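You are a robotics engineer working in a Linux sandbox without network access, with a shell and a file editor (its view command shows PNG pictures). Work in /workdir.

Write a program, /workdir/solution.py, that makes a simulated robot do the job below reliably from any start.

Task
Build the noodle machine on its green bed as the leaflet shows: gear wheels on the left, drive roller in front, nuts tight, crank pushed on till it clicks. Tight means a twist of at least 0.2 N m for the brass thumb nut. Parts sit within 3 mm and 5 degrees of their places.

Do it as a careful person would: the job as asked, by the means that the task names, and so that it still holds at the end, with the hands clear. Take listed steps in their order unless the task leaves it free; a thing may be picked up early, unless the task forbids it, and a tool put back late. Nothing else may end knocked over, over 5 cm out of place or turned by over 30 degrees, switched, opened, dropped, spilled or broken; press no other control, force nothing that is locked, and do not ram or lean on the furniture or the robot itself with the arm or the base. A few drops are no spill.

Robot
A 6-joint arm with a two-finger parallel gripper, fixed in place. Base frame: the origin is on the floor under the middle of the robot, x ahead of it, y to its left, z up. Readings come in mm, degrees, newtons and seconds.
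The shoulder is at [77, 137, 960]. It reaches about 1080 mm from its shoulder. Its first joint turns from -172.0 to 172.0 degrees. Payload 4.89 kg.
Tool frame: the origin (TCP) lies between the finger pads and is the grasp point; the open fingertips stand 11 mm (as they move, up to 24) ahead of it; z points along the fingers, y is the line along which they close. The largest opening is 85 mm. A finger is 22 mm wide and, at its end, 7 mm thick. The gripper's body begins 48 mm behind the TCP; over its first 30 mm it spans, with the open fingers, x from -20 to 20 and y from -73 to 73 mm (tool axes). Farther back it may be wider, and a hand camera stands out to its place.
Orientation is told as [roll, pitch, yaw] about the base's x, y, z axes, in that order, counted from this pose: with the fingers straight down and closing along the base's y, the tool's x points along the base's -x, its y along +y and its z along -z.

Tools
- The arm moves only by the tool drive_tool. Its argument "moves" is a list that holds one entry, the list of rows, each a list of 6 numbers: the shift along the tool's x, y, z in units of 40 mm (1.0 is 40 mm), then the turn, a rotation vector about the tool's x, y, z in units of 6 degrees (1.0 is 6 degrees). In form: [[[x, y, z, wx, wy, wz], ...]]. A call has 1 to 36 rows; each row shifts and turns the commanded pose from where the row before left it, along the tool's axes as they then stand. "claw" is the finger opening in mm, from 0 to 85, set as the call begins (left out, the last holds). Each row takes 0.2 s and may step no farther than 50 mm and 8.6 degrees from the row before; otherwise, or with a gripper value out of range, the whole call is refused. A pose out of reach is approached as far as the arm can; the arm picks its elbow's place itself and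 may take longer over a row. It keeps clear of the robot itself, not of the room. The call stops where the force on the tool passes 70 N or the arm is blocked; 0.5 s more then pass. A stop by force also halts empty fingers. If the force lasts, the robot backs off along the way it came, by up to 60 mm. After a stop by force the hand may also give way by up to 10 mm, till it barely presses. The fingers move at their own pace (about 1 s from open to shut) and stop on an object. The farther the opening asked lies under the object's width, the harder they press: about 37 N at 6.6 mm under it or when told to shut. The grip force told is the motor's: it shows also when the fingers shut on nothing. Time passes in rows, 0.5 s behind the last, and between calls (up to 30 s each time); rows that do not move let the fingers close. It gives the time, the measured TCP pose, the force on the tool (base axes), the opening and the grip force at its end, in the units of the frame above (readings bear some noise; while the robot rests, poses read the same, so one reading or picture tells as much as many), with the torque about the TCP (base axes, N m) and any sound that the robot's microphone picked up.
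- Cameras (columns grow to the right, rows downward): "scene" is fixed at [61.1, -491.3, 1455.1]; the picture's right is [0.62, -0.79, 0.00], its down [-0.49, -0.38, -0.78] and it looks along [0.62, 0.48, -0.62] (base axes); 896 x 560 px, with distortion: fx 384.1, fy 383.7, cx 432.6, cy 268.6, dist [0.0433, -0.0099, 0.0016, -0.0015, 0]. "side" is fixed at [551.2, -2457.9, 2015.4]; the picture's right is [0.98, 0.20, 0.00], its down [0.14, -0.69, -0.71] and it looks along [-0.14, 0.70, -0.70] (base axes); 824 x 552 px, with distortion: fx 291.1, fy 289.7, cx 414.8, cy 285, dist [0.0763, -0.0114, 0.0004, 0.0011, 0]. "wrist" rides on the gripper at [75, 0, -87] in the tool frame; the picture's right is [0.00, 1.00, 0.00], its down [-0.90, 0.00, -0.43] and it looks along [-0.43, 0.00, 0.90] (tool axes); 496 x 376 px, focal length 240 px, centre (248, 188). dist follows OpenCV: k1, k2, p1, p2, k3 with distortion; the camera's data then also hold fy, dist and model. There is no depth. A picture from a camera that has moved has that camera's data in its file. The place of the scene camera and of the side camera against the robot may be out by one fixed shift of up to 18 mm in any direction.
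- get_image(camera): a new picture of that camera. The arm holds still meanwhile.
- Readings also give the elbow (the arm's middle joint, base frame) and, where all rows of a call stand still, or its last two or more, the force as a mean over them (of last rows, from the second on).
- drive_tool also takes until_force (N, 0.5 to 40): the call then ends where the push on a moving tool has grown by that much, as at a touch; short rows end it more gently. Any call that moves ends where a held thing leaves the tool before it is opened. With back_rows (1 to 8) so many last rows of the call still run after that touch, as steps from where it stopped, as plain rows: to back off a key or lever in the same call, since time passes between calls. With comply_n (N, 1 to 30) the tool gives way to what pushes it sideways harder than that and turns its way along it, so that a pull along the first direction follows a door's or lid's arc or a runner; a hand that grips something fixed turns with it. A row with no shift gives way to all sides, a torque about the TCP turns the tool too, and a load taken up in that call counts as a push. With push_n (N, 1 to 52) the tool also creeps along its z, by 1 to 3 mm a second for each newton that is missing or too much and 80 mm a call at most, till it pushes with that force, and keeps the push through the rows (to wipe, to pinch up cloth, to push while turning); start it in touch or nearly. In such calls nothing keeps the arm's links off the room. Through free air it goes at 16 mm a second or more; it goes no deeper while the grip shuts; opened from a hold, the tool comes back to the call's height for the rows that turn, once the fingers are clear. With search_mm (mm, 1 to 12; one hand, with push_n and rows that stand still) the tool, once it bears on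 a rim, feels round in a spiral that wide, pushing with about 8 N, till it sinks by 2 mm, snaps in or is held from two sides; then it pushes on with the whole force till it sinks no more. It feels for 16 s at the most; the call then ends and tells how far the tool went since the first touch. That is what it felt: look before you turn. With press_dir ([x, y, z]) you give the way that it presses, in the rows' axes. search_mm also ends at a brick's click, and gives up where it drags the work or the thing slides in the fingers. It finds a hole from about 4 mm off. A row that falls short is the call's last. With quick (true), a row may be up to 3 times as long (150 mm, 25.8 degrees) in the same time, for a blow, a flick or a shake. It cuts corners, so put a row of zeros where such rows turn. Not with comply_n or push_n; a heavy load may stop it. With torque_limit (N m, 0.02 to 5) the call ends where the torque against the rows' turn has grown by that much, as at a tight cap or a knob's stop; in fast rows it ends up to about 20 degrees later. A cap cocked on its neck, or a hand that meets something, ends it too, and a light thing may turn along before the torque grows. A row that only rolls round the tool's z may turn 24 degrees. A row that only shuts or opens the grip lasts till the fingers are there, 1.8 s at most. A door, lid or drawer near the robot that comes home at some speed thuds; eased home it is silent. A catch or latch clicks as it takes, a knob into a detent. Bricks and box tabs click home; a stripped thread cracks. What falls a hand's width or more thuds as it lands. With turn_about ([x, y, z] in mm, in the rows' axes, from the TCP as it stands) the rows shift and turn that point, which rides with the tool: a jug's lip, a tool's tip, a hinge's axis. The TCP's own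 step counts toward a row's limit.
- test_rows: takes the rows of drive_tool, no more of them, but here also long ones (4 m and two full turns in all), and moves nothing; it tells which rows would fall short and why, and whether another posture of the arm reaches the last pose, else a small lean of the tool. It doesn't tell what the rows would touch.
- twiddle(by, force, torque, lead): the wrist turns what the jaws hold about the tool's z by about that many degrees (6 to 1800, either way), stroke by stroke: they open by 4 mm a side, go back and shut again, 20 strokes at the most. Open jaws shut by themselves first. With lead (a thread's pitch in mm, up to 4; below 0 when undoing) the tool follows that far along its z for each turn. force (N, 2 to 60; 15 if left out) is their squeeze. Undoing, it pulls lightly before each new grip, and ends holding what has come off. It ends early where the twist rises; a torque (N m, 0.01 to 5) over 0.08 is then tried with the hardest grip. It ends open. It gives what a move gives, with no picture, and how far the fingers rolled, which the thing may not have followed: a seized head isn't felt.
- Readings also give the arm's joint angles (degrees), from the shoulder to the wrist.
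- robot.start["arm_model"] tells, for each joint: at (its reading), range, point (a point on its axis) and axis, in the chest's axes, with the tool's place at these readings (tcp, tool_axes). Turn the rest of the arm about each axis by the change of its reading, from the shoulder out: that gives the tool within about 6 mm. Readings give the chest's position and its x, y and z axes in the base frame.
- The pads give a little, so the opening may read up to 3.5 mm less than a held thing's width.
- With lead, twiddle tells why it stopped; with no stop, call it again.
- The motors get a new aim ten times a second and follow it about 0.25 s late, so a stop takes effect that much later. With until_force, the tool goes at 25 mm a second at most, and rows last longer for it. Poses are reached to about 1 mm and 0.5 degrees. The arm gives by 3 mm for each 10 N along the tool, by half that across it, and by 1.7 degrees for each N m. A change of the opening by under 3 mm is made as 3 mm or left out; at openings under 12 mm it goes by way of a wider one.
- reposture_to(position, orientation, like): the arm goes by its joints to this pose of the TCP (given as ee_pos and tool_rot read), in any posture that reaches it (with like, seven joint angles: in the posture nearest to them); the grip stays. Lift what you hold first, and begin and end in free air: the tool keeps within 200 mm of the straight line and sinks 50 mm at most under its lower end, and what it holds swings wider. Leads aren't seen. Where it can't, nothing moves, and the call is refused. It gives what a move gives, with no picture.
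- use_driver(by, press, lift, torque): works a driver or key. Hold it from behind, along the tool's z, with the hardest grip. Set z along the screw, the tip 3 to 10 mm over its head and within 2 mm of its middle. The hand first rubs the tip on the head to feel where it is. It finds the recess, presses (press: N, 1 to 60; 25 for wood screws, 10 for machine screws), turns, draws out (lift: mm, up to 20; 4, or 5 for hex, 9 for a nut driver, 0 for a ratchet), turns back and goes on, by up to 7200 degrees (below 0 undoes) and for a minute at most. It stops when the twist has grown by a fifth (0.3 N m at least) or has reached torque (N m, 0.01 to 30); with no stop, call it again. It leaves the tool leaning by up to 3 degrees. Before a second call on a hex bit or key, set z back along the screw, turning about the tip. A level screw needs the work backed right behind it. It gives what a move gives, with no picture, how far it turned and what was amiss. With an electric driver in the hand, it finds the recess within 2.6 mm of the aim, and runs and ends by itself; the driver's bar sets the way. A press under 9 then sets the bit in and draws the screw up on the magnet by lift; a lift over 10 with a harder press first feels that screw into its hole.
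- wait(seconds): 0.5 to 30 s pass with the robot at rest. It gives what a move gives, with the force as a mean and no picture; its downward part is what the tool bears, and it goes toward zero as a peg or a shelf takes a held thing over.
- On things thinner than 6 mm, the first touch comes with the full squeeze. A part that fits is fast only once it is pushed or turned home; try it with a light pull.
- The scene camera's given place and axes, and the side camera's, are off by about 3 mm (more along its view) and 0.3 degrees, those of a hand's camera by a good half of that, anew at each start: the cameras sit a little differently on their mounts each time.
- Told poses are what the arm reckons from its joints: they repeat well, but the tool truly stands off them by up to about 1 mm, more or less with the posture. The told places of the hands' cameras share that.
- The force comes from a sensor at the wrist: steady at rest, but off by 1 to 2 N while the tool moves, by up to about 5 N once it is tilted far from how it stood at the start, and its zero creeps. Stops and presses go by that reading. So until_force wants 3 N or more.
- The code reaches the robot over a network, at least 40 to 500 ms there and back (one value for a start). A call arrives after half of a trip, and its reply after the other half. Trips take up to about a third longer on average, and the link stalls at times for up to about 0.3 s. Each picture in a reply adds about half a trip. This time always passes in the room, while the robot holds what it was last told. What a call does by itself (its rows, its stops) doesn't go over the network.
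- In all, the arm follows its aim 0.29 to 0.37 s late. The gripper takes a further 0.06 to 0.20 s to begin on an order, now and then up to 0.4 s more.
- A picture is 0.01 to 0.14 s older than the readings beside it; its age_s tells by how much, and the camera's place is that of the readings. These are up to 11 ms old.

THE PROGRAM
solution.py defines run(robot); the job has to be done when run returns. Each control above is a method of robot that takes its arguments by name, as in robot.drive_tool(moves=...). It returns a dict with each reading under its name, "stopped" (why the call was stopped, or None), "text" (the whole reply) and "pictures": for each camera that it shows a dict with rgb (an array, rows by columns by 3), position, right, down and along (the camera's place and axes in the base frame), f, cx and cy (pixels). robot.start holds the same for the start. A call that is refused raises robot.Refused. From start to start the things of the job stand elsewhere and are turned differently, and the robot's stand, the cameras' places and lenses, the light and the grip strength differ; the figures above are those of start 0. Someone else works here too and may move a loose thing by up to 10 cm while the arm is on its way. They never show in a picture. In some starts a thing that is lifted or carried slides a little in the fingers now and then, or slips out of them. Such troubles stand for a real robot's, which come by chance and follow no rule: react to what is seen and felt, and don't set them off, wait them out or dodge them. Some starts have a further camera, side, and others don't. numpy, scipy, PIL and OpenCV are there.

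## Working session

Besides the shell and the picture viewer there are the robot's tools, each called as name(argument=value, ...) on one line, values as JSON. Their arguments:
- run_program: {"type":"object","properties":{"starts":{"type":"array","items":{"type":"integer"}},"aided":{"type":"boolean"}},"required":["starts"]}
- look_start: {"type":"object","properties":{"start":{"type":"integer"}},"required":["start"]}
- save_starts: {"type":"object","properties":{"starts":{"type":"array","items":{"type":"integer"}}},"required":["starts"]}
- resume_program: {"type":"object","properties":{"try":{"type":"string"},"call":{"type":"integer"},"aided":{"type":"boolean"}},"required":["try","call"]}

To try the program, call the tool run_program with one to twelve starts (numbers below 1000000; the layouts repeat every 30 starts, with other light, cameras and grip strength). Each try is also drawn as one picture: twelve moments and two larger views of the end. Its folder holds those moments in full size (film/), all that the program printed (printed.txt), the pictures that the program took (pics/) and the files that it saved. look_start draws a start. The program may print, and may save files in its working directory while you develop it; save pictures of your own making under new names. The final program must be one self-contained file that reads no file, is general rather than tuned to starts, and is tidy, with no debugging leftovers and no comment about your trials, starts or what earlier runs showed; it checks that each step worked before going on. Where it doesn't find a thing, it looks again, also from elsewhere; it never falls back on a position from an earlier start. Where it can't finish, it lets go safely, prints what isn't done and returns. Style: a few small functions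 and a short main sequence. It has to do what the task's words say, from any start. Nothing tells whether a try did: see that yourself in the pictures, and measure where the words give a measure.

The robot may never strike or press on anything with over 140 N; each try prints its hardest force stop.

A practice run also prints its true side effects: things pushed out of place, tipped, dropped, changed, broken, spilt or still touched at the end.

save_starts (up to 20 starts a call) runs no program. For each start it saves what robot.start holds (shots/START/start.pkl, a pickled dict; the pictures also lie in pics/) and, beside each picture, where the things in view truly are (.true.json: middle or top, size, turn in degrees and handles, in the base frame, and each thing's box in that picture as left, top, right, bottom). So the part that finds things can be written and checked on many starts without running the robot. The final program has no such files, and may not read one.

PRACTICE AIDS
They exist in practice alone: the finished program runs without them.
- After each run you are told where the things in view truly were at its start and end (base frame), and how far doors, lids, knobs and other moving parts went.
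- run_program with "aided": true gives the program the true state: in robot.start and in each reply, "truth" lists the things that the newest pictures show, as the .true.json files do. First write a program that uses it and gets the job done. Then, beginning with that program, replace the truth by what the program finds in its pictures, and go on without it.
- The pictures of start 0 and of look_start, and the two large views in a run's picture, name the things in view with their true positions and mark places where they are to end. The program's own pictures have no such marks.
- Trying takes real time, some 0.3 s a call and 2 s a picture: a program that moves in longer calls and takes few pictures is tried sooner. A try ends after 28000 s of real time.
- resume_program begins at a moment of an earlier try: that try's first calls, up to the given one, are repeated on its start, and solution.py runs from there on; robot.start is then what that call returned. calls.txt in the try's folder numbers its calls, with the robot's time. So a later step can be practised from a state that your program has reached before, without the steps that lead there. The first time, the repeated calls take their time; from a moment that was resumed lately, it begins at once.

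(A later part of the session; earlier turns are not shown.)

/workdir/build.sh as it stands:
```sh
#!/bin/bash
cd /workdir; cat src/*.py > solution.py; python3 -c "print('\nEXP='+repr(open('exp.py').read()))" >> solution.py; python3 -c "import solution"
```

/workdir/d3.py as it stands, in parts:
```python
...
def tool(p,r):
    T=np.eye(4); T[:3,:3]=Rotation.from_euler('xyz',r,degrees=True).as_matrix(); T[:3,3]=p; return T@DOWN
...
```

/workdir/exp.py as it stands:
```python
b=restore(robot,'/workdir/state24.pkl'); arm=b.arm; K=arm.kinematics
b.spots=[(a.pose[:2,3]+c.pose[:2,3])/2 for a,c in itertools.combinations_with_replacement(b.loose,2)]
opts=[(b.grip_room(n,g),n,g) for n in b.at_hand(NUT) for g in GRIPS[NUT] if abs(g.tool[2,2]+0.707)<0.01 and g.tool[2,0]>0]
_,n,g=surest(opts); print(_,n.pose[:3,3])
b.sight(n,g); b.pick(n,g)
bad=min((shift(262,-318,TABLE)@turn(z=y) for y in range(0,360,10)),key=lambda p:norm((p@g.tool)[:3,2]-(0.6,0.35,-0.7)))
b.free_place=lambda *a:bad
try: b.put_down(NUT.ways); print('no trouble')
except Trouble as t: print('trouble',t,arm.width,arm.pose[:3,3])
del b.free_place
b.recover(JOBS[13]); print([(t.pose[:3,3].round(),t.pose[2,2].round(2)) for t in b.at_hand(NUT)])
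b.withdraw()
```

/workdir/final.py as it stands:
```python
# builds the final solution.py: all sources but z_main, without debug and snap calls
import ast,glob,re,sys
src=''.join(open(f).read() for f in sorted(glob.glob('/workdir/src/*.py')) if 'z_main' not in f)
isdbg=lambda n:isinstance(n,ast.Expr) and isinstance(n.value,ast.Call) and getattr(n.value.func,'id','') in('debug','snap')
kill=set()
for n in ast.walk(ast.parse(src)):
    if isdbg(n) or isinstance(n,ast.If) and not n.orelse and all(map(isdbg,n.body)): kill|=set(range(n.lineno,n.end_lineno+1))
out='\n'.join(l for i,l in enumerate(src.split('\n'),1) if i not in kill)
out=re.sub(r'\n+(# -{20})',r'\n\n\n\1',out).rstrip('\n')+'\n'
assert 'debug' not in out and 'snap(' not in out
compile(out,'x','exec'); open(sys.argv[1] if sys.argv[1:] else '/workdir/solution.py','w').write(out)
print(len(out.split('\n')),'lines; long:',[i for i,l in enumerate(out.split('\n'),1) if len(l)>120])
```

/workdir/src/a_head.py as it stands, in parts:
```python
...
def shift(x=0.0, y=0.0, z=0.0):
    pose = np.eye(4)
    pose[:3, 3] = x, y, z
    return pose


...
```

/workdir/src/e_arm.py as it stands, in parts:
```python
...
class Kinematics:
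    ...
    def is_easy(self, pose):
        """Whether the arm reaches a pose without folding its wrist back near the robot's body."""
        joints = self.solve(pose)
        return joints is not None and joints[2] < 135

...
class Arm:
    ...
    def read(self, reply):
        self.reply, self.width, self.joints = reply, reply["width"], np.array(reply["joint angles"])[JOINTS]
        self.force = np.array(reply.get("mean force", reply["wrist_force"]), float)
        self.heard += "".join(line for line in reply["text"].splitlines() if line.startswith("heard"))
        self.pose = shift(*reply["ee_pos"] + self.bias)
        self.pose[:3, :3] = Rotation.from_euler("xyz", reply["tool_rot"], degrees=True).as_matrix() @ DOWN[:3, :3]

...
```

```bash
cd /workdir && cat src/f_bench.py src/g_jobs.py
```

```text
# ---------------------------------------------------------------- the bench

SURVEY = [(230, -90), (0, -90), (-230, -90), (-260, 110), (-260, 290), (0, 150), (230, 130)]
SURE = 0.48


def hand(tool, width, load=None):
    """The placed shapes of the hand and of its load."""
    return [(jaws_shape(round(width)), tool), (WRIST, tool)] + ([(load.shape, tool @ load.pose)] if load else [])


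class Bench:
    """What stands where on the table, and how the hand gets round it."""

    def __init__(self, arm):
        self.arm, self.white = arm, None
        self.bed = self.far_side = self.leaflet = self.rack = None
        self.loose, self.built = [], []
        self.held, self.last_seen = None, {}
        self.spots, self.shunned, self.vain = [], [], []
        self.stances = itertools.cycle([(370, 0), (330, 40), (330, -40), (290, 0)])

    def things(self, but=()):
        return [thing for thing in (self.bed, self.far_side, self.leaflet, self.rack, *self.loose, *self.built)
                if thing and thing not in but]

    def room(self, pieces, but=()):
        """How near placed shapes come to the table and the things on it."""
        gaps = [apply(pose, shape.cloud)[:, 2].min() - TABLE + 4 for shape, pose in pieces]
        return min(gaps + [gap(piece, (thing.shape, thing.pose)) for piece in pieces for thing in self.things(but)])

    def clearance(self, tool, width, but=(), load=None):
        """How near the arm, the hand and its load come to things; below 0 if the pose can't be taken."""
        joints = self.arm.kinematics.solve(tool)
        if joints is None:
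            return -100.0
        links = self.arm.kinematics.links(joints)
        gaps = [links[:, 2].min() - TABLE - 60]
        gaps += [thing.shape.distance(apply(inv(thing.pose), links), 90) for thing in self.things(self.loose)]
        return min(min(gaps) - LINK, self.room(hand(tool, width, load), but))

    def crossing(self, goal, bulge):
        """Poses that lead from the hand to a goal, on a level curve that bulges to one side."""
        kinematics, start = self.arm.kinematics, self.arm.aim
        a, b, way = self.arm.joints, kinematics.solve(goal), goal[:3, 3] - start[:3, 3]
        if b is None:
            raise Trouble("a place is out of reach")
        count = int(max((norm(way[:2]) + 2 * abs(bulge)) / 34, np.abs(b - a).sum() / 12)) + 1
        poses = []
        for share in np.arange(1, count) / count:
            poses.append(kinematics.forward(a + share * (b - a))[0])
            poses[-1][:3, 3] = start[:3, 3] + share * way + bulge * np.sin(np.pi * share) * unit(np.cross(EZ, way))
            poses[-1][2, 3] = min(start[2, 3], goal[2, 3])
        return [start, *poses, goal]

    def safe_height(self, pose, width):
        """How high the tool has to be at a place to clear all things, also parts that were not seen there."""
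        lowest = min(apply(place, shape.cloud)[:, 2].min() for shape, place in hand(pose, width, self.held))
        best = -np.inf, 0
        for rise in max(0, TABLE + 66 - lowest) + np.arange(0, 300, 12):
            room = self.clearance(shift(z=rise) @ pose, width, load=self.held)
            if room > best[0] + 1:
                best = room, rise
            if room > 14:
                break
        return pose[2, 3] + best[1] + (self.held.kind.droop if self.held else 0)

    def route(self, goal, bulge, width):
        """The least clearance on a way to a goal that goes no higher than it has to, and that way."""
        poses = self.crossing(goal, bulge)
        heights = np.array([self.safe_height(pose, width) for pose in poses])
        heights = np.minimum(np.maximum.accumulate(heights), np.maximum.accumulate(heights[::-1])[::-1])
        inner = np.r_[0, heights[1:-1], 0]
        heights = np.max([heights, np.roll(inner, 1), np.roll(inner, -1)], axis=0)
        poses = [shift(z=height - pose[2, 3]) @ pose for height, pose in zip(heights, poses)]
        return min(self.clearance(pose, width, load=self.held) for pose in poses[1:]), poses

    def travel(self, goal, **options):
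        """Takes the hand over everything to a goal."""
        best = 0.0, None
        for bulge in (0, 80, -80, 160, -160):
            best = max(best, self.route(goal, bulge, options.get("claw", self.arm.width)), key=lambda route: route[0])
            if best[0] > 10:
                break
        if best[0] < 12 or bulge: debug("travel", best[0], bulge, best[1] and np.array([p[2, 3] for p in best[1]]).round())
        if best[1] is None:
            raise Trouble("there is no free way to a place")
        corners = [self.arm.aim, *best[1], goal]
        self.arm.follow([pose for a, b in zip(corners, corners[1:]) if norm(between(a, b)) > 0.05
                         for pose in waypoints(a, b, 38)], **options)

    def viewpoint(self, target, distance, yaw=None):
        """A free pose of the tool from which the camera sees a point from above."""
        bearing = self.arm.kinematics.bearing(target)
        for far, lean, more, swing in itertools.product((0, 80), (0, 10, 20, 30, 40), (0, 40), (0, -30, 30)):
            tool = turn(z=(bearing if yaw is None else yaw) + swing) @ turn(y=-lean) @ DOWN
            tool = shift(*target - apply(tool @ MOUNT, (0, -0.12 * distance, distance + far + more))) @ tool
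            if self.clearance(tool, 85) > 15:
                return tool
        raise Trouble("there is no free view of a place")

    def look_from(self, tool):
        """Takes a picture from a pose of the tool, or from as near to it as the arm gets."""
        with contextlib.suppress(OutOfReach):
            self.travel(tool, claw=85)
        return self.arm.look()

    def look_at(self, target, distance, yaw=None):
        return self.look_from(self.viewpoint(np.array(target, float), distance, yaw))

    def screened(self, views, but=()):
        """The views, told which known things may hide others in them."""
        for view in views:
            view.things[1:] = [(thing.shape, thing.pose) for thing in self.things(but)]
        return views

    def find_bed(self):
        """Looks over the table from high up, in several directions if need be, and then closely at the bed."""
        for bearing in (0, -35, 35, -70, 70):
            view = self.look_from(turn(z=bearing) @ shift(540, 0, 1200) @ DOWN)
            self.white = table_colour([view])
            sure, pose, *_ = surest(search([view], [apply(turn(z=bearing), (620, 0, 0))], [BED], self.white, 420))
            if sure > 0.55:
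                self.bed = Thing(BED, pose if pose[:2, 1] @ pose[:2, 3] > 0 else pose @ turn(z=180))
                if self.calibrate():
                    return
        raise Trouble("the green bed is not to be seen")

    def calibrate(self):
        """Looks at the bed from several sides, to learn its pose and how the camera sits; tells whether it did."""
        bed, pads = self.bed.pose, pads_shape()
        views = [self.look_at(apply(bed, (0, 0, 45)), 270, heading(bed[:3, 1]) + swing)
                 for swing in (90, 30, -30, -90)]
        bare = [copy.copy(view) for view in views]
        for view in bare:
            view.things = []

        def place(values):
            for view, twin in zip(views, bare):
                view.pose = twin.pose = view.told @ nudge(values[:6])
                yield view, BED.shape, bed @ nudge(values[6:])
                yield twin, pads, view.tool

        values, share, _ = settle(place, (2, 2, 2, 0.2, 0.2, 0.2, 8, 8, 1, 0.01, 0.01, 5), (8, 6, 4, 3, 2, 1.5, 1.5))
        if share < 0.5:
            return False
        self.arm.correction, self.bed.pose = nudge(values[:6]), bed @ nudge(values[6:])
        self.white, self.far_side = table_colour(views), Thing(FAR_SIDE, self.bed.pose)
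        debug("cal", values[:6], share, self.bed.pose[:3, 3], heading(self.bed.pose[:3, 1]), self.white, self.arm.bias)
        return True

    def missing(self):
        """The kinds of part of which not all are accounted for."""
        known = [thing.kind for thing in (*self.loose, *self.built, self.held) if thing]
        return [kind for kind in KIT if known.count(kind) < kind.count]

    def at_hand(self, kind):
        return [thing for thing in self.loose if thing.kind is kind]

    def forget(self, thing):
        self.loose.remove(thing)
        self.last_seen[thing.kind] = thing.pose[:3, 3]

    def find_leaflet(self, views):
        guesses = [self.bed.pose @ shift(x, y, -14) for x in range(-20, 200, 12) for y in (240, 256, 272)]
        sure, pose = surest(locate(views, LEAFLET, guess, self.white, reaches=(6, 3, 1.5)) for guess in guesses)
        debug("leaflet", sure, (inv(self.bed.pose) @ pose)[:3, 3])
        if sure > 0.3:
            self.leaflet = Thing(LEAFLET, pose)

    def find_rack(self, views, spots):
        """Finds the rack by a comb in it, and with it the rollers and combs in their slots."""
        findings = []
        for _, comb, _ in search(views, spots, [COMB], self.white)[:3]:
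            for (_, y, z), yaw in itertools.product(RACK_SLOTS[:2], (0, 180)):
                pose = comb @ turn(z=yaw) @ shift(0, -y, -z)
                group = [Thing(RACK, pose), *(Thing(kind, pose @ shift(0, y, z)) for kind, y, z in RACK_SLOTS)]
                near = sorted(views, key=lambda view: norm(view.pose[:3, 3] - pose[:3, 3]))[:3]
                move, sure = fit(near, group)
                findings.append((sure, [Thing(thing.kind, move @ thing.pose) for thing in group]))
        sure, group = surest(findings)
        debug("rack", np.sort([f[0] for f in findings]))
        if sure > 0.42:
            self.rack = group[0]
            self.loose += group[1:]

    def take_stock(self, views, findings):
        """Adds the findings of missing parts that bear a closer fit, and that rest clear of other things."""
        for sure, pose, kind in findings:
            least = SURE * kind.clarity
            if sure > 0.7 * least and kind in self.missing() and self.is_clear(kind, pose):
                sigmas = UPRIGHT if lies_plain(kind, pose) else ASKEW
                closer = [locate(self.screened(views), kind, guess, self.white, sigmas, (2, 1.5, 1.5))
                          for guess in around(pose, 3) + rivals(kind, pose)]
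                sure, pose = surest(finding for finding in closer if self.can_rest(kind, finding[1]))
                debug("found", kind.name, sure, *([pose[:3, 3], heading(pose[:3, 0]), pose[2, :3]] if sure else []))
                if sure > least:
                    self.loose.append(Thing(kind, pose))
                    if self.spots: snap(views[0], self.loose[-1:])

    def leeway(self, kind, pose):
        """How near a part comes to other things; the rack's shape has no slots, so at their height it is left out."""
        return self.room([(kind.shape, pose)], [self.rack] if pose[2, 3] > TABLE + 26 else [])

    def is_clear(self, kind, pose):
        return self.leeway(kind, pose) > -3

    def hover(self, kind, pose):
        """How far a part is off the table and the things on it; below 0 where it would be inside them."""
        nearest = min(apply(pose, kind.shape.cloud)[:, 2].min() - TABLE, self.room([(kind.shape, pose)]))
        return nearest if nearest >= 0 else min(self.leeway(kind, pose), 0)

    def can_rest(self, kind, pose):
        return self.is_clear(kind, pose) and self.hover(kind, pose) < 4

    def is_double(self, views, kind, pose):
        """Whether a finding only shows a known part of its kind once more, at another depth."""
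        spots, eyes = apply(pose, kind.spots), [view.pose[:3, 3] for view in views]
        return any(np.mean([thing.shape.hides(apply(inv(thing.pose), 2 * spots - eye), apply(inv(thing.pose), eye), -5)
                            for eye in eyes]) > 0.5 for thing in self.things() if thing.kind is kind)

    def fallen(self, views, spots, kind, radius):
        """Findings of a part that may lie any way, the likeliest first."""
        findings = search_fallen(self.screened(views), spots, kind, self.white, radius,
                                 lambda pose: self.hover(kind, pose))
        return [(sure, pose, kind) for sure, pose in findings
                if sure > 0.3 * kind.clarity and self.can_rest(kind, pose) and not self.is_double(views, kind, pose)]

    def hunt(self, views, spots, kind):
        """Looks in the views for missing parts; those of a kind may have fallen, so they get a closer look."""
        others = [other for other in self.missing() if other is not kind]
        self.take_stock(views, search(self.screened(views), spots, others, self.white))
        looked = []
        for _, pose, _ in self.fallen(views, spots, kind, 200) if kind in self.missing() else ():
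            middle = apply(pose, kind.shape.middle)
            is_new = all(norm(middle - spot) > 45 for spot in looked + self.vain)
            if is_new and len(looked) < 2 and kind in self.missing():
                debug("closer", kind.name, middle, pose[2, :3])
                looked.append(middle)
                with contextlib.suppress(Trouble):
                    close = self.look_from_sides(middle, 150 + 1.2 * kind.shape.radius)
                    self.take_stock(close, self.fallen(close, [middle] * 3, kind, 40)[:5])
        self.vain = looked + self.vain[:3] if kind in self.missing() else []

    def survey(self, kind=None):
        """Looks over the whole table for all that is not accounted for, each time from other sides."""
        distance, swing = next(self.stances)
        spots = [apply(self.bed.pose, (x, y, 0)) for x, y in SURVEY]
        views = self.screened([self.look_at(spot, distance, self.arm.kinematics.bearing(spot) + swing)
                               for spot in spots])
        if not self.leaflet:
            self.find_leaflet(views)
        if not self.rack:
            self.find_rack(views, spots)
        self.hunt(views, spots, kind)
        self.spots = self.spots or [(a.pose[:2, 3] + b.pose[:2, 3]) / 2
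                                    for a, b in itertools.combinations_with_replacement(self.loose, 2)]

    def get_bearings(self):
        """Finds the bed and what is round it; it looks again for the leaflet and the rack, which are in the way."""
        self.find_bed()
        for _ in range(3):
            self.survey()
            if self.leaflet and self.rack:
                return

    def look_from_sides(self, spot, distance, swing=0):
        return [self.look_at(spot, distance, self.arm.kinematics.bearing(spot) + swing + side) for side in (-60, 0, 60)]

    def look_round(self, spot, kind):
        """Looks round a spot for parts that have left their places or have come to lie there."""
        spot, (distance, swing) = np.r_[spot[:2], TABLE + 10], next(self.stances)
        views = self.look_from_sides(spot, distance, swing / 2)
        for view in views:
            self.update(view, 450)
        self.hunt(views, [spot] * 3, kind)

    def racked(self):
        """The parts that lie in the slots of the rack."""
        slots = [(kind, self.rack.pose @ shift(0, y, z)) for kind, y, z in RACK_SLOTS] if self.rack else []
        return [thing for thing in self.loose
                if any(kind is thing.kind and norm(between(slot, thing.pose)[:3]) < 2.5 for kind, slot in slots)]

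    def update(self, view, reach=330):
        """Checks the loose things that show in a view; those that have gone are forgotten."""
        racked = self.racked()
        if racked and view.shows(np.array([thing.pose[:3, 3] + 20 * EZ for thing in racked])).any():
            move, sure = fit(self.screened([view]), [self.rack, *racked], (2, 2, .5, .01, .01, 1))
            debug("rack", sure, between(self.rack.pose, move @ self.rack.pose))
            for thing in (self.rack, *racked) if sure > 0.4 else ():
                thing.pose = move @ thing.pose
        for thing in list(self.loose):
            self.screened([view], [thing])
            near = norm(thing.pose[:3, 3] - view.pose[:3, 3]) < reach
            if near and view.shows(apply(thing.pose, thing.shape.cloud)).mean() > 0.75:
                sigmas = (0.3, 0.3, 0.2, 0.01, 0.01, 0.2) if thing in racked else (3, 3, 0.3, 0.01, 0.01, 3)
                sure, pose = likeliest(lambda guess: locate([view], thing.kind, guess, self.white, sigmas, (3, 2, 1.5)),
                                       thing.pose, [] if thing in racked else rivals(thing.kind, thing.pose))
                debug("  see", thing.kind.name, sure, between(thing.pose, pose)[[0, 1, 2, 5]])
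                if sure > SURE - 0.15:
                    thing.pose = pose
                elif thing not in racked:
                    self.forget(thing)
        snap(view, self.loose)

    def open_spots(self):
        """Clear spots on the table between the places of the kit's parts, the roomiest first."""
        taken = np.vstack([apply(thing.pose, thing.shape.cloud)[:, :2] for thing in self.things() + self.shunned])
        spots = []
        for room, spot in best_first((norm(taken - spot, axis=1).min(), spot) for spot in self.spots):
            if room > 22 and all(norm(spot - other) > 20 for other in spots):
                spots.append(spot)
        return spots[:30]

    def free_places(self, kind, rest):
        """Poses in which a part could be left: in the rack, on its rails (a comb rights itself there), or at rest."""
        slots = [self.rack.pose @ shift(0, y, z) for same, y, z in RACK_SLOTS if same is kind and self.rack]
        if kind is COMB:
            slots += [self.rack.pose @ shift(0, y, 47.5) @ turn(x=tilt) for y in (-18, -60, 20) for tilt in (54, -54)]
        yield from (place for slot in slots for place in either_way(slot) if self.is_clear(kind, place))
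        if apply(rest, kind.shape.cloud)[:, 2].min() < 3:
            rest = shift(*-apply(rest, kind.shape.middle) * (1, 1, 0)) @ rest
            for spot, yaw in itertools.product(self.open_spots(), range(0, 360, 30)):
                place = shift(*spot, TABLE) @ turn(z=yaw) @ rest
                if self.room([(kind.shape, shift(z=8) @ place)]) > 8:
                    yield place


# ---------------------------------------------------------------- the leaflet's steps

class Grip:
    """A pose of the tool in a part's frame, with the fingertips depth beyond a point.

    The less usual a grip is, the more it costs. With a tilt, the hand comes in rolled by that
    much more, and the part swings into line as the fingers close.
    """

    def __init__(self, point, width, yaw, lean=0, roll=0, cost=0.0, spare=10, depth=0, tilt=0):
        self.width, self.opening = width, min(width + spare, 85)
        self.tool, self.start = (shift(*point) @ turn(z=yaw) @ turn(x=angle) @ turn(y=-lean) @ DOWN
                                 @ shift(z=depth - fingertip(width)) for angle in (roll, roll + tilt))
        self.cost = cost + abs(lean) / 15 + abs(tilt) / 6


def across(z, width, offsets=(0,), leans=(0,), cost=0.0, spare=10):
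    """Grips across a long part."""
    return [Grip((x, 0, z), width, yaw, lean, cost=cost + abs(x) / 10, spare=spare)
            for x, yaw, lean in itertools.product(offsets, (0, 180), leans)]


def by_wall(side, distance, z, offsets, leans, cost=0.0, slope=0.0, depth=0, tilts=(0,)):
    """Grips on the wall of a vessel that faces a side, and on the wall opposite."""
    return [Grip(apply(turn(z=side + half), (x, -distance, z)), 3, side + half + 90 - 90 * hand, lean, hand * slope,
                 cost + abs(x) / 10, 13, depth, hand * tilt)
            for half, x, hand, lean, tilt in itertools.product((0, 180), offsets, (1, -1), leans, tilts)]


def all_round(axis, width, points):
    """Grips that close along y, z or any level axis, from every side: for turning a part over."""
    ways = {"y": [(0, 0), (180, 0)], "z": [(0, 90), (0, -90)], "any": [(yaw, 0) for yaw in range(0, 360, 30)]}[axis]
    return [Grip(point, width, yaw, lean, roll) for point, (yaw, roll), lean
            in itertools.product(points, ways, range(0, 360, 15))]


def block_pinches(height):
    return all_round("y", 20, [(0, 0, height / 2)]) + all_round("z", height, [(0, 0, height / 2)])


def by_ear(end, side):
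    """Grips on the faces of a fallen hopper's ear, clear of its body and with that in the camera's view."""
    return [Grip((70 * end, 6 * side, 2), 4, 90 - 90 * end, -lean, -90 * side * end,
                 spare=10 + tilt / 10, depth=8 - abs(lean) / 12 - tilt / 20, tilt=-tilt * side * end)
            for lean, tilt in itertools.product(range(-12, 61, 12), range(0, 31, 5))]


class Job:
    """A part's way into the machine.

    The seats are poses of the part that all count as its place, and it comes to them against
    the direction out. It is guided from entry before its seat on, and slides freely till stop
    before it. Where the fingers have no room, it may be let go up to fall before its seat.
    It counts as in place within play of where it slides to.
    """

    def __init__(self, name, kind, seats, grips, entry, fall=0.0, stop=0.0, out=EZ, play=3.0):
        self.name, self.kind, self.seats, self.out = name, kind, seats, out
        self.entry, self.fall, self.stop, self.play = entry, fall, stop, play
        self.grips = sorted(grips, key=lambda grip: grip.cost)

    def before(self, seat, distance):
        return shift(*self.out * distance) @ seat


def post_jobs(kind, z, grips, fall=0.0):
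    return [Job(f"{name} {kind.name}", kind, either_way(shift(side * POST_X, 0, z) @ turn(z=90)), grips,
                POST_TOP - z, fall) for name, side in (("left", -1), ("right", 1))]


def roller_job(name, kind, y, z, radius, tilt):
    grips = [Grip((x, 0, 0), 2 * radius, yaw, cost=(7 - depth) / 2 + abs(x) / 4 + abs(roll) / 6, depth=depth, tilt=roll)
             for depth, x, yaw, roll in itertools.product((7, 4.5), (0, -30, 30), (0, 180), (0, -18, 18, -34, 34))]
    return Job(f"{name} {kind.name}", kind, [shift(0, y, z) @ turn(x=tilt)], grips, 11, 1.5, play=4.0)


def comb_job(name, y):
    askew = [Grip((0, 0, 0.5), 6, yaw, lean, cost=6, spare=8 + abs(tilt) / 3, tilt=tilt)
             for yaw, lean, tilt in itertools.product((0, 180), (0, -12, 12), (0, -20, 20)) if lean or tilt]
    grips = across(0.5, 6, spare=8) + across(4.5, 6, (-36, 36), cost=2, spare=6) + askew
    return Job(f"{name} noodle comb", COMB, either_way(shift(0, y, 44)), grips, 11, 18)


def nut_job(name, i, j):
    seats = [shift(i * POST_X, j * POST_Y, 109) @ turn(z=yaw) for yaw in range(0, 360, 90)]
    return Job(f"{name} thumb nut", NUT, seats, NUT_GRIPS, 14, 8, 8)


def block_grips(height):
    return across(height - 22, 20, (0, -10, 10, -20, 20), (0, -15, 15, -30))


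SHAFT = shift(79.5, -18.5, 89)
PAN_GRIPS = by_wall(0, 68, 10.5, (0, -15, 15), (0, -10)) + by_wall(90, 52.5, 7, (0, -15, 15), (0, 15, -15, 30), 1)
BAR_GRIPS = (across(3, 20, (0, -10, 10, -20, 20), (0, -15, 15, -30))
             + [Grip((0, 0, 15 + abs(lean) / 6), 8, yaw, lean, cost=4.5)
                for yaw in (0, 90, 180, 270) for lean in (0, 12, -12)])
HOPPER_GRIPS = (across(26, 55, (0, -25, 25), range(0, 51, 10), spare=14)
                + by_wall(90, 52.3, 34, (0,), range(-45, 46, 9), 2, depth=8)
                + by_wall(0, 23.3, 33, (0, -25, 25), range(0, 41, 10), 2, 21.5, 7.5, (0, 7, 14)))
NUT_GRIPS = [Grip((0, 0, 2.5), 25, yaw) for yaw in range(0, 360, 30)]
CRANK_GRIPS = [Grip((22, 30, -4 * side), 8, side * yaw, lean, 90 - 90 * side, cost=2 * (yaw < 0))
               for side, yaw, lean in itertools.product((1, -1), (90, -90), (0, -15, 15, -30, 30))]
PINCHES = {CHEEK: block_pinches(55), BLOCK: block_pinches(40),
           BAR: all_round("y", 20, [(0, 0, 7)]) + all_round("z", 14, [(-22, 0, 7), (22, 0, 7)]),
           NUT: all_round("any", 25, [(0, 0, 10)]),
           HOPPER: [grip for corner in CORNERS for grip in by_ear(*corner)],
           COMB: (all_round("z", 29, itertools.product((0, -38, 38), (-2, 2), [-4]))
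                  + all_round("z", 10.5, itertools.product((-68, 68), (-2, 2), [5.2])))}

JOBS = [Job("flour pan", PAN, either_way(shift()), PAN_GRIPS, 7, play=2.0),
        *post_jobs(CHEEK, 0, block_grips(55)),
        roller_job("back", GROOVED, 13.5, 49, 12.5, 0), roller_job("front", GROOVED, -13.5, 49, 12.5, 50),
        comb_job("back", 31), comb_job("front", -31),
        *post_jobs(BLOCK, 55, block_grips(40)),
        roller_job("back", SMOOTH, 18.5, 89, 17.5, 0), roller_job("front", DRIVE, -18.5, 89, 17.5, 45),
        *post_jobs(BAR, 95, BAR_GRIPS, 12),
        nut_job("back left", -1, 1), nut_job("front right", 1, -1),
        nut_job("back right", 1, 1), nut_job("front left", -1, -1),
        Job("dough hopper", HOPPER, either_way(shift(z=109)), HOPPER_GRIPS, 11, play=4.0),
        Job("crank", CRANK, [SHAFT @ turn(x=roll) for roll in (15, 30, 45, 135, 150, 165)], CRANK_GRIPS,
            16, 6, 0, EX)]
GRIPS = {job.kind: job.grips + PINCHES.get(job.kind, []) for job in JOBS}


def is_steep(tool):
    """Whether the fingers point down and close about level, as they must on the table."""
    return tool[2, 2] < -0.6 and abs(tool[2, 1]) < 0.45


def onward_grips(kind, rest):
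    """The grips by which a part at rest can be taken to the machine, or turned nearer to upright."""
    better = list(itertools.takewhile(lambda way: abs(way[2, 3] - rest[2, 3]) + abs(way[2, 2] - rest[2, 2]) > 0.01,
                                      kind.ways))
    grips = [grip for grip in GRIPS[kind] if is_steep(rest @ grip.tool)]
    turning = [grip for grip in grips if any(is_steep(way @ grip.tool) for way in better)]
    return (turning or grips)[:12]
```

```bash
cd /workdir && python3 - <<'E'
s=open('exp.py').read()
s=s.replace("and g.tool[2,0]>0]","and g.tool[2,0]>0 and K.is_easy(n.pose@g.tool) and K.is_easy(n.pose@g.tool@shift(z=-110))]")
open('exp.py','w').write(s)
E
./build.sh && echo ok
```

```text
ok
```

resume_program(try="046_start130", call=24)

```text
start 130: the program ran to its end; ended at 103 s after 20 calls; force stops 0; side effects: none; picture: runs/049_start130/film.png
truly, at the start (base frame, mm): flour pan middle [690.0, -265.0, 751.0], turned -44.0 degrees; side cheek middle [325.0, -191.0, 768.0], turned -128.0 degrees; bearing block middle [392.0, -286.0, 760.0], turned -53.0 degrees; top bar middle [358.0, -341.0, 752.0], turned -51.0 degrees; side cheek middle [434.0, -251.0, 768.0], turned -53.0 degrees; bearing block middle [521.0, -375.0, 760.0], turned 17.0 degrees; top bar middle [461.0, -442.0, 752.0], turned -46.0 degrees; noodle comb middle [630.0, 32.0, 773.0], turned -116.0 degrees; noodle comb middle [658.0, 18.0, 773.0], turned -116.0 degrees; grooved roller middle [696.0, 5.0, 780.0], turned -26.0 degrees; grooved roller middle [736.0, -14.0, 780.0], turned -26.0 degrees; long drive roller middle [777.0, -44.0, 780.0], turned -26.0 degrees; short smooth roller middle [829.0, -59.0, 780.0], turned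 -26.0 degrees; dough hopper middle [896.0, -191.0, 760.0], turned -133.0 degrees; brass thumb nut middle [247.0, -285.0, 748.0], turned -136.0 degrees; brass thumb nut middle [283.0, -357.0, 748.0], turned -55.0 degrees
truly, at the end (base frame, mm): flour pan middle [690.0, -265.0, 751.0], turned -44.0 degrees; side cheek middle [325.0, -191.0, 768.0], turned -128.0 degrees; bearing block middle [392.0, -286.0, 760.0], turned -53.0 degrees; top bar middle [358.0, -341.0, 752.0], turned -51.0 degrees; side cheek middle [434.0, -251.0, 768.0], turned -53.0 degrees; bearing block middle [521.0, -375.0, 760.0], turned 17.0 degrees; top bar middle [461.0, -442.0, 752.0], turned -46.0 degrees; noodle comb middle [630.0, 32.0, 773.0], turned -116.0 degrees; noodle comb middle [658.0, 18.0, 773.0], turned -116.0 degrees; grooved roller middle [696.0, 5.0, 780.0], turned -26.0 degrees; grooved roller middle [736.0, -14.0, 780.0], turned -26.0 degrees; long drive roller middle [777.0, -44.0, 780.0], turned -26.0 degrees; short smooth roller middle [829.0, -59.0, 780.0], turned -26.0 degrees; dough hopper middle [896.0, -191.0, 760.0], turned -133.0 degrees; brass thumb nut middle [259.0, -319.0, 748.0], turned 98.0 degrees; brass thumb nut middle [283.0, -357.0, 748.0], turned -55.0 degrees
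6.607944330742839 [ 247.74 -283.72  739.85]
no trouble
[(array([ 387., -468.,  739.]), np.float64(1.0)), (array([ 341., -401.,  740.]), np.float64(1.0)), (array([ 283., -356.,  740.]), np.float64(1.0)), (array([ 260., -319.,  740.]), np.float64(1.0))]
real 46
```

```bash
cd /workdir && cat runs/049_start130/log.txt | tail -20; grep -n "body" runs/046_start130/calls.txt | head; grep -n "body" runs/048_start130/replies.txt | cut -c1-700 | head -3;  grep -n "body" runs/047_start130/replies.txt | cut -c1-700| head -3; ls runs/046_start130; tail -5 runs/046_start130/calls.txt | cut -c1-400
```

```text
[31] hold 0.67 [ 0.73  0.05  2.2  -0.1   0.78  0.08] 24.0 [0.28 0.9  0.36]
[33] hold 0.76 [-0.37  0.03  0.28  0.07  0.3   0.11] 24.0 [ 0.25  0.6  -2.32]
[37] put down [ 262. -318.  740.] [0. 0. 1.]
[43]   see top bar 0.76 [ 0.39  0.07  0.   -0.36]
[43]   see top bar 0.6 [-0.22 -0.13  0.02  0.25]
[43]   see brass thumb nut 0.83 [-0.27 -0.48  0.01 -0.  ]
[43]   see brass thumb nut 0.72 [-0.76  0.05  0.   -0.  ]
[43]   see brass thumb nut 0.81 [ 0.22  0.03  0.01 -0.  ]
[43]   see bearing block 0.64 [0.01 0.36 0.03 0.09]
[43]   see brass thumb nut 0.86 [ 0.92 -0.98  0.    0.  ]
[43]   see top bar 0.83 [-0.58  0.32  0.   -0.32]
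[43]   see brass thumb nut 0.73 [-0.17 -0.33  0.   -0.  ]
[43]   see brass thumb nut 0.67 [-0.85  0.52 -0.   -0.  ]
[43]   see bearing block 0.76 [-0.06  0.13  0.    0.22]
[43]   see side cheek 0.76 [ 0.21 -0.2  -0.04 -0.41]
[43]   see brass thumb nut 0.68 [ 0.61  0.54  0.01 -0.  ]
[43]   see top bar 0.8 [-0.02  0.43 -0.01  0.26]
[43]   see brass thumb nut 0.8 [-0.24 -0.37  0.   -0.  ]
[43]   see brass thumb nut 0.74 [-0.12 -0.67  0.   -0.  ]
[43]   see brass thumb nut 0.79 [ 0.41 -0.93 -0.   -0.  ]
1:[25] drive_tool {'claw': 85} 25 t: 57.8 | ee_pos: [227.2, -310.3, 843.4] | tool_rot: [10.3, 33.2, -142.0] | wrist_force: [0.1, 0.8, -1.2] | torque: [-0.07, -0.06, -0.03] | width: 85.3 | gripper_force: 0.1 | joint angles: [-105.9, -0.9, 0.0, 142.0, 119.4, 62.5, 33.8] | elbow: [68.0, 4.0, 1384.8] | out of reach, approached as far as the arm can: row 19 (row 19: the arm would meet the robot's body; short by 12.0 mm and 5.0 degrees) | joints allow a turn about the tool's z of: [140.0, -200.0] | chest position: [0.0, 0.1, 960.0] | chest axes: [[1.0, 0.0, 0.0], [0.0, 1.0, -0.0001], [0.0, 0.0001, 1.0]]
3:[27] drive_tool {'claw': 35} 11 t: 60.6 | ee_pos: [227.4, -310.0, 843.2] | tool_rot: [10.3, 33.1, -142.0] | wrist_force: [0.1, 0.8, -1.4] | torque: [-0.06, -0.07, -0.02] | width: 35.1 | gripper_force: 0.0 | joint angles: [-105.8, -0.9, 0.0, 142.0, 119.4, 62.5, 33.8] | elbow: [69.1, 4.1, 1385.2] | out of reach, approached as far as the arm can: row 1 (row 1: the arm would meet the robot's body; short by 10.0 mm and 5.0 degrees) | joints allow a turn about the tool's z of: [140.0, -200.0] | chest position: [0.0, 0.0, 960.0] | chest axes: [[1.0, 0.0, 0.0], [0.0, 1.0, 0.0], [0.0, 0.0, 1.0]]
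2:[26] test_rows {} 20 would fall short: row 14, 15, 16, 17, 18, 19, 20 (row 14: the arm would meet the robot's body; short by 5.0 mm and 5.0 degrees; no clear posture reaches the last pose from here; it does with the tool turned by [-3.0, 14.0, -3.0] degrees about the base axes)
3:[27] drive_tool {} 22 t: 62.2 | ee_pos: [259.3, -319.2, 845.0] | tool_rot: [2.9, 43.2, -175.7] | wrist_force: [0.1, 0.2, -1.7] | torque: [-0.03, -0.13, -0.01] | width: 25.1 | gripper_force: 0.0 | joint angles: [-108.7, -1.0, 0.0, 149.7, 131.9, 49.6, 61.9] | elbow: [69.0, 4.9, 1385.1] | out of reach, approached as far as the arm can: row 14 (row 14: the arm would meet the robot's body; short by 5.0 mm and 5.0 degrees) | joints allow a turn about the tool's z of: [0.0, -230.0] | chest position: [0.0, 0.0, 960.0] | chest axes: [[1.0, 0.0, 0.0], [0.0, 1.0, 0.0], [0.0, 0.0, 1.0]]
calls.txt
film
film.png
pics
printed.txt
solution.py
716 3031.2 s drive_tool
717 3031.6 s get_image
718 3034.6 s drive_tool
719 3034.9 s get_image
720 3068.1 s drive_tool
```

```bash
cd /workdir && sed -i 's/(0.6,0.35,-0.7)/(0.65,0.3,-0.7)/; s/shift(262,-318,TABLE)/shift(215,-240,TABLE)/' exp.py && ./build.sh && grep -n "^\[3[2-7]\]" runs/049_start130/replies.txt | cut -c1-330
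```

```text
8:[32] drive_tool {} 22 t: 73.7 | ee_pos: [245.0, -325.4, 797.2] | tool_rot: [0.6, 44.4, -149.5] | wrist_force: [0.2, 0.8, -1.7] | mean force: [0.25, 0.6, -2.32] | torque: [-0.03, -0.05, -0.02] | width: 24.0 | gripper_force: 41.9 | joint angles: [-103.7, 15.8, 0.0, 135.2, 117.0, 59.5, 36.4] | elbow: [39.1, -114.0, 1368.9] | join
9:[33] get_image {'camera': 'wrist'} 0 taken
10:[34] drive_tool {} 3 t: 75.8 | ee_pos: [245.1, -326.8, 793.3] | tool_rot: [0.0, 43.8, -149.9] | wrist_force: [0.4, 1.1, -1.4] | mean force: [0.36, 1.11, -1.47] | torque: [-0.07, 0.01, -0.03] | width: 24.0 | gripper_force: 41.7 | joint angles: [-103.4, 16.5, 0.0, 135.1, 118.0, 59.8, 37.2] | elbow: [39.2, -119.0, 1367.9] | join
11:[35] drive_tool {'until_force': 4} 15 t: 79.4 | ee_pos: [244.7, -327.3, 767.0] | tool_rot: [0.0, 43.9, -149.8] | wrist_force: [-0.3, 0.7, -0.5] | torque: [-0.05, -0.04, -0.03] | width: 24.0 | gripper_force: 41.6 | joint angles: [-103.4, 21.1, 0.0, 135.6, 123.2, 59.9, 37.2] | elbow: [31.0, -150.1, 1357.1] | joints allow a turn
12:[36] drive_tool {'claw': 30.0} 1 t: 80.9 | ee_pos: [244.7, -327.3, 767.0] | tool_rot: [0.0, 43.9, -149.9] | wrist_force: [0.1, 1.2, -0.9] | mean force: [0.09, 1.03, -0.91] | torque: [-0.08, -0.03, -0.05] | width: 30.0 | gripper_force: 0.0 | joint angles: [-103.4, 21.1, 0.0, 135.6, 123.2, 59.9, 37.2] | elbow: [31.0, -150.1, 13
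13:[37] drive_tool {} 6 t: 83.1 | ee_pos: [221.1, -341.3, 795.5] | tool_rot: [0.0, 43.9, -149.9] | wrist_force: [0.3, 1.0, -1.8] | mean force: [0.27, 0.96, -1.5] | torque: [-0.01, -0.09, -0.04] | width: 30.0 | gripper_force: 0.0 | joint angles: [-106.2, 17.1, 0.0, 132.7, 115.0, 61.4, 34.6] | elbow: [32.1, -122.0, 1366.0] | joint
```

resume_program(try="046_start130", call=24)

```text
start 130: the program ran to its end; ended at 113 s after 23 calls; force stops 0; side effects: none; picture: runs/050_start130/film.png
truly, at the start (base frame, mm): flour pan middle [690.0, -265.0, 751.0], turned -44.0 degrees; side cheek middle [325.0, -191.0, 768.0], turned -128.0 degrees; bearing block middle [392.0, -286.0, 760.0], turned -53.0 degrees; top bar middle [358.0, -341.0, 752.0], turned -51.0 degrees; side cheek middle [434.0, -251.0, 768.0], turned -53.0 degrees; bearing block middle [521.0, -375.0, 760.0], turned 17.0 degrees; top bar middle [461.0, -442.0, 752.0], turned -46.0 degrees; noodle comb middle [630.0, 32.0, 773.0], turned -116.0 degrees; noodle comb middle [658.0, 18.0, 773.0], turned -116.0 degrees; grooved roller middle [696.0, 5.0, 780.0], turned -26.0 degrees; grooved roller middle [736.0, -14.0, 780.0], turned -26.0 degrees; long drive roller middle [777.0, -44.0, 780.0], turned -26.0 degrees; short smooth roller middle [829.0, -59.0, 780.0], turned -26.0 degrees; dough hopper middle [896.0, -191.0, 760.0], turned -133.0 degrees; brass thumb nut middle [247.0, -285.0, 748.0], turned -136.0 degrees; brass thumb nut middle [283.0, -357.0, 748.0], turned -55.0 degrees
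truly, at the end (base frame, mm): flour pan middle [690.0, -265.0, 751.0], turned -44.0 degrees; side cheek middle [325.0, -191.0, 768.0], turned -128.0 degrees; bearing block middle [392.0, -286.0, 760.0], turned -53.0 degrees; top bar middle [358.0, -341.0, 752.0], turned -51.0 degrees; side cheek middle [434.0, -251.0, 768.0], turned -53.0 degrees; bearing block middle [521.0, -375.0, 760.0], turned 17.0 degrees; top bar middle [461.0, -442.0, 752.0], turned -46.0 degrees; noodle comb middle [630.0, 32.0, 773.0], turned -116.0 degrees; noodle comb middle [658.0, 18.0, 773.0], turned -116.0 degrees; grooved roller middle [696.0, 5.0, 780.0], turned -26.0 degrees; grooved roller middle [736.0, -14.0, 780.0], turned -26.0 degrees; long drive roller middle [777.0, -44.0, 780.0], turned -26.0 degrees; short smooth roller middle [829.0, -59.0, 780.0], turned -26.0 degrees; dough hopper middle [896.0, -191.0, 760.0], turned -133.0 degrees; brass thumb nut middle [248.0, -284.0, 748.0], turned -142.0 degrees; brass thumb nut middle [283.0, -357.0, 748.0], turned -55.0 degrees
6.607944330742839 [ 247.74 -283.72  739.85]
trouble the arm does not get to a place 24.0 [ 209.41 -254.92  834.57]
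[(array([ 387., -468.,  739.]), np.float64(1.0)), (array([ 341., -400.,  740.]), np.float64(1.0)), (array([ 284., -356.,  740.]), np.float64(1.0)), (array([ 249., -284.,  740.]), np.float64(1.0))]
real 63
```

```bash
cd /workdir && python3 final.py && cp solution.py final_f.py && rm -rf src_v9 && cp -r src src_v9 && python3 -c "import solution" && (python3 -m pyflakes solution.py 2>/dev/null || true)
```

```text
1810 lines; long: []
```

run_program(starts=[135,136,137,138,139])

```text
start 135: the program ran to its end; ended at 1843 s after 526 calls; force stops 0; side effects: none; picture: runs/051_start135/film.png
truly, at the start (base frame, mm): flour pan middle [695.0, -341.0, 751.0], turned -42.0 degrees; side cheek middle [271.0, -290.0, 768.0], turned -128.0 degrees; bearing block middle [418.0, -335.0, 760.0], turned 62.0 degrees; top bar middle [352.0, -402.0, 752.0], turned -45.0 degrees; side cheek middle [545.0, -424.0, 768.0], turned -45.0 degrees; bearing block middle [508.0, -517.0, 760.0], turned 1.0 degrees; top bar middle [384.0, -203.0, 752.0], turned -113.0 degrees; noodle comb middle [697.0, -66.0, 773.0], turned -130.0 degrees; noodle comb middle [722.0, -86.0, 773.0], turned -130.0 degrees; grooved roller middle [755.0, -108.0, 780.0], turned -40.0 degrees; grooved roller middle [789.0, -137.0, 780.0], turned -40.0 degrees; long drive roller middle [822.0, -176.0, 780.0], turned -40.0 degrees; short smooth roller middle [868.0, -204.0, 780.0], turned -40.0 degrees; dough hopper middle [968.0, -329.0, 760.0], turned -139.0 degrees; brass thumb nut middle [239.0, -394.0, 748.0], turned -170.0 degrees; brass thumb nut middle [447.0, -405.0, 748.0], turned -57.0 degrees
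truly, at the end (base frame, mm): flour pan middle [556.0, -243.0, 765.0], turned 45.0 degrees; side cheek middle [508.0, -290.0, 781.0], turned -45.0 degrees; bearing block middle [508.0, -291.0, 829.0], turned -45.0 degrees; top bar middle [508.0, -291.0, 861.0], turned -45.0 degrees; side cheek middle [602.0, -198.0, 781.0], turned -45.0 degrees; bearing block middle [601.0, -197.0, 829.0], turned -45.0 degrees; top bar middle [602.0, -197.0, 861.0], turned -45.0 degrees; noodle comb middle [577.0, -266.0, 793.0], turned -136.0 degrees; noodle comb middle [533.0, -222.0, 793.0], turned -136.0 degrees; grooved roller middle [567.0, -249.0, 803.0], turned -45.0 degrees; grooved roller middle [549.0, -231.0, 803.0], turned -45.0 degrees; long drive roller middle [540.0, -233.0, 843.0], turned 135.0 degrees; short smooth roller middle [571.0, -254.0, 843.0], turned -44.0 degrees; dough hopper middle [556.0, -244.0, 883.0], turned -135.0 degrees; brass thumb nut middle [634.0, -230.0, 871.0], turned 123.0 degrees; brass thumb nut middle [476.0, -258.0, 871.0], turned 135.0 degrees
Setback with the front long drive roller: the long drive roller has slid too far in the fingers.

start 136: the program ran to its end; ended at 1564 s after 405 calls; force stops 0; side effects: none; picture: runs/051_start136/film.png
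truly, at the start (base frame, mm): flour pan middle [713.0, -264.0, 751.0], turned -57.0 degrees; side cheek middle [492.0, -17.0, 768.0], turned -167.0 degrees; bearing block middle [348.0, -228.0, 760.0], turned -42.0 degrees; top bar middle [349.0, -337.0, 752.0], turned -46.0 degrees; side cheek middle [550.0, -316.0, 768.0], turned 159.0 degrees; bearing block middle [519.0, -420.0, 760.0], turned -33.0 degrees; top bar middle [468.0, -437.0, 752.0], turned -45.0 degrees; noodle comb middle [629.0, 79.0, 773.0], turned -134.0 degrees; noodle comb middle [652.0, 57.0, 773.0], turned -134.0 degrees; grooved roller middle [684.0, 33.0, 780.0], turned -44.0 degrees; grooved roller middle [716.0, 2.0, 780.0], turned -44.0 degrees; long drive roller middle [747.0, -39.0, 780.0], turned -44.0 degrees; short smooth roller middle [791.0, -69.0, 780.0], turned -44.0 degrees; dough hopper middle [951.0, -185.0, 760.0], turned 87.0 degrees; brass thumb nut middle [268.0, -347.0, 748.0], turned -148.0 degrees; brass thumb nut middle [314.0, -374.0, 748.0], turned -138.0 degrees
truly, at the end (base frame, mm): flour pan middle [555.0, -172.0, 765.0], turned 45.0 degrees; side cheek middle [602.0, -126.0, 781.0], turned 134.0 degrees; bearing block middle [508.0, -220.0, 829.0], turned -45.0 degrees; top bar middle [602.0, -126.0, 861.0], turned -45.0 degrees; side cheek middle [508.0, -219.0, 781.0], turned 135.0 degrees; bearing block middle [602.0, -127.0, 829.0], turned -45.0 degrees; top bar middle [509.0, -220.0, 861.0], turned -45.0 degrees; noodle comb middle [577.0, -194.0, 793.0], turned -135.0 degrees; noodle comb middle [533.0, -151.0, 793.0], turned -135.0 degrees; grooved roller middle [567.0, -179.0, 803.0], turned -45.0 degrees; grooved roller middle [548.0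, -161.0, 803.0], turned -45.0 degrees; long drive roller middle [540.0, -162.0, 843.0], turned 135.0 degrees; short smooth roller middle [572.0, -182.0, 843.0], turned -45.0 degrees; dough hopper middle [556.0, -173.0, 883.0], turned -135.0 degrees; brass thumb nut middle [476.0, -187.0, 871.0], turned 135.0 degrees; brass thumb nut middle [541.0, -252.0, 871.0], turned 150.0 degrees

start 137: the program ran to its end; ended at 2076 s after 524 calls; force stops 0; side effects: none; picture: runs/051_start137/film.png
truly, at the start (base frame, mm): flour pan middle [736.0, -224.0, 751.0], turned -49.0 degrees; side cheek middle [474.0, -214.0, 768.0], turned -50.0 degrees; bearing block middle [412.0, -296.0, 760.0], turned 87.0 degrees; top bar middle [502.0, -30.0, 752.0], turned 90.0 degrees; side cheek middle [598.0, -328.0, 768.0], turned -38.0 degrees; bearing block middle [545.0, -366.0, 760.0], turned -29.0 degrees; top bar middle [333.0, -205.0, 752.0], turned 54.0 degrees; noodle comb middle [733.0, 86.0, 773.0], turned -133.0 degrees; noodle comb middle [757.0, 64.0, 773.0], turned -133.0 degrees; grooved roller middle [789.0, 41.0, 780.0], turned -43.0 degrees; grooved roller middle [822.0, 11.0, 780.0], turned -43.0 degrees; long drive roller middle [853.0, -29.0, 780.0], turned -43.0 degrees; short smooth roller middle [898.0, -59.0, 780.0], turned -43.0 degrees; dough hopper middle [988.0, -148.0, 760.0], turned 3.0 degrees; brass thumb nut middle [313.0, -318.0, 748.0], turned -125.0 degrees; brass thumb nut middle [278.0, -277.0, 748.0], turned -133.0 degrees
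truly, at the end (base frame, mm): flour pan middle [591.0, -138.0, 765.0], turned 45.0 degrees; side cheek middle [544.0, -184.0, 781.0], turned 135.0 degrees; bearing block middle [638.0, -91.0, 829.0], turned -45.0 degrees; top bar middle [637.0, -91.0, 861.0], turned 134.0 degrees; side cheek middle [637.0, -91.0, 781.0], turned -45.0 degrees; bearing block middle [544.0, -185.0, 829.0], turned -45.0 degrees; top bar middle [544.0, -185.0, 861.0], turned 135.0 degrees; noodle comb middle [613.0, -159.0, 793.0], turned -135.0 degrees; noodle comb middle [568.0, -116.0, 793.0], turned -135.0 degrees; grooved roller middle [603.0, -144.0, 803.0], turned -45.0 degrees; grooved roller middle [584.0, -125.0, 803.0], turned -45.0 degrees; long drive roller middle [575.0, -127.0, 843.0], turned 135.0 degrees; short smooth roller middle [607.0, -148.0, 843.0], turned -45.0 degrees; dough hopper middle [591.0, -137.0, 883.0], turned 45.0 degrees; brass thumb nut middle [511.0, -152.0, 871.0], turned 170.0 degrees; brass thumb nut middle [670.0, -124.0, 871.0], turned 151.0 degrees
Setback with the right side cheek: a part has slipped out of the fingers.
Setback with the right side cheek: the side cheek has slid in the fingers.
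Setback with the crank: the crank has slid too far in the fingers.

start 138: the program ran to its end; ended at 1609 s after 408 calls; force stops 0; side effects: none; picture: runs/051_start138/film.png
truly, at the start (base frame, mm): flour pan middle [729.0, -297.0, 751.0], turned -45.0 degrees; side cheek middle [295.0, -312.0, 768.0], turned -137.0 degrees; bearing block middle [431.0, -268.0, 760.0], turned -47.0 degrees; top bar middle [417.0, -392.0, 752.0], turned -50.0 degrees; side cheek middle [537.0, -373.0, 768.0], turned -163.0 degrees; bearing block middle [609.0, -485.0, 760.0], turned 55.0 degrees; top bar middle [520.0, -92.0, 752.0], turned 40.0 degrees; noodle comb middle [680.0, 58.0, 773.0], turned -141.0 degrees; noodle comb middle [700.0, 33.0, 773.0], turned -141.0 degrees; grooved roller middle [728.0, 6.0, 780.0], turned -51.0 degrees; grooved roller middle [757.0, -29.0, 780.0], turned -51.0 degrees; long drive roller middle [782.0, -73.0, 780.0], turned -51.0 degrees; short smooth roller middle [821.0, -109.0, 780.0], turned -51.0 degrees; dough hopper middle [914.0, -209.0, 760.0], turned 19.0 degrees; brass thumb nut middle [369.0, -305.0, 748.0], turned -132.0 degrees; brass thumb nut middle [354.0, -421.0, 748.0], turned -26.0 degrees
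truly, at the end (base frame, mm): flour pan middle [591.0, -208.0, 765.0], turned 45.0 degrees; side cheek middle [544.0, -254.0, 781.0], turned -45.0 degrees; bearing block middle [543.0, -255.0, 829.0], turned -45.0 degrees; top bar middle [637.0, -161.0, 861.0], turned -45.0 degrees; side cheek middle [637.0, -161.0, 781.0], turned 135.0 degrees; bearing block middle [637.0, -161.0, 829.0], turned 135.0 degrees; top bar middle [544.0, -255.0, 861.0], turned -45.0 degrees; noodle comb middle [612.0, -230.0, 793.0], turned -136.0 degrees; noodle comb middle [568.0, -186.0, 793.0], turned -135.0 degrees; grooved roller middle [603.0, -214.0, 803.0], turned -45.0 degrees; grooved roller middle [585.0, -195.0, 803.0], turned -45.0 degrees; long drive roller middle [575.0, -197.0, 843.0], turned 135.0 degrees; short smooth roller middle [606.0, -218.0, 843.0], turned -45.0 degrees; dough hopper middle [591.0, -208.0, 883.0], turned 45.0 degrees; brass thumb nut middle [576.0, -288.0, 871.0], turned 158.0 degrees; brass thumb nut middle [670.0, -194.0, 871.0], turned -89.0 degrees

start 139: the program ran to its end; ended at 1594 s after 441 calls; force stops 0; side effects: none; picture: runs/051_start139/film.png
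truly, at the start (base frame, mm): flour pan middle [634.0, 176.0, 751.0], turned 172.0 degrees; side cheek middle [364.0, 117.0, 768.0], turned 156.0 degrees; bearing block middle [401.0, 33.0, 760.0], turned 1.0 degrees; top bar middle [400.0, -17.0, 752.0], turned 3.0 degrees; side cheek middle [579.0, 29.0, 768.0], turned -13.0 degrees; bearing block middle [673.0, 23.0, 760.0], turned -88.0 degrees; top bar middle [577.0, -30.0, 752.0], turned 4.0 degrees; noodle comb middle [403.0, 494.0, 773.0], turned -117.0 degrees; noodle comb middle [432.0, 479.0, 773.0], turned -117.0 degrees; grooved roller middle [469.0, 466.0, 780.0], turned -27.0 degrees; grooved roller middle [509.0, 445.0, 780.0], turned -27.0 degrees; long drive roller middle [549.0, 415.0, 780.0], turned -27.0 degrees; short smooth roller middle [600.0, 399.0, 780.0], turned -27.0 degrees; dough hopper middle [799.0, 443.0, 760.0], turned -161.0 degrees; brass thumb nut middle [301.0, -5.0, 748.0], turned -98.0 degrees; brass thumb nut middle [424.0, -115.0, 748.0], turned -101.0 degrees
truly, at the end (base frame, mm): flour pan middle [465.0, 220.0, 765.0], turned -90.0 degrees; side cheek middle [464.0, 286.0, 781.0], turned 180.0 degrees; bearing block middle [465.0, 287.0, 829.0], turned 0.0 degrees; top bar middle [465.0, 154.0, 861.0], turned -1.0 degrees; side cheek middle [464.0, 154.0, 781.0], turned 0.0 degrees; bearing block middle [465.0, 154.0, 829.0], turned 0.0 degrees; top bar middle [465.0, 286.0, 861.0], turned 0.0 degrees; noodle comb middle [496.0, 220.0, 793.0], turned -90.0 degrees; noodle comb middle [433.0, 219.0, 793.0], turned -90.0 degrees; grooved roller middle [478.0, 225.0, 803.0], turned 0.0 degrees; grooved roller middle [451.0, 225.0, 803.0], turned 0.0 degrees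; long drive roller middle [447.0, 217.0, 843.0], turned 180.0 degrees; short smooth roller middle [484.0, 224.0, 843.0], turned 0.0 degrees; dough hopper middle [465.0, 221.0, 883.0], turned -90.0 degrees; brass thumb nut middle [419.0, 286.0, 871.0], turned -125.0 degrees; brass thumb nut middle [511.0, 154.0, 871.0], turned -127.0 degrees
```

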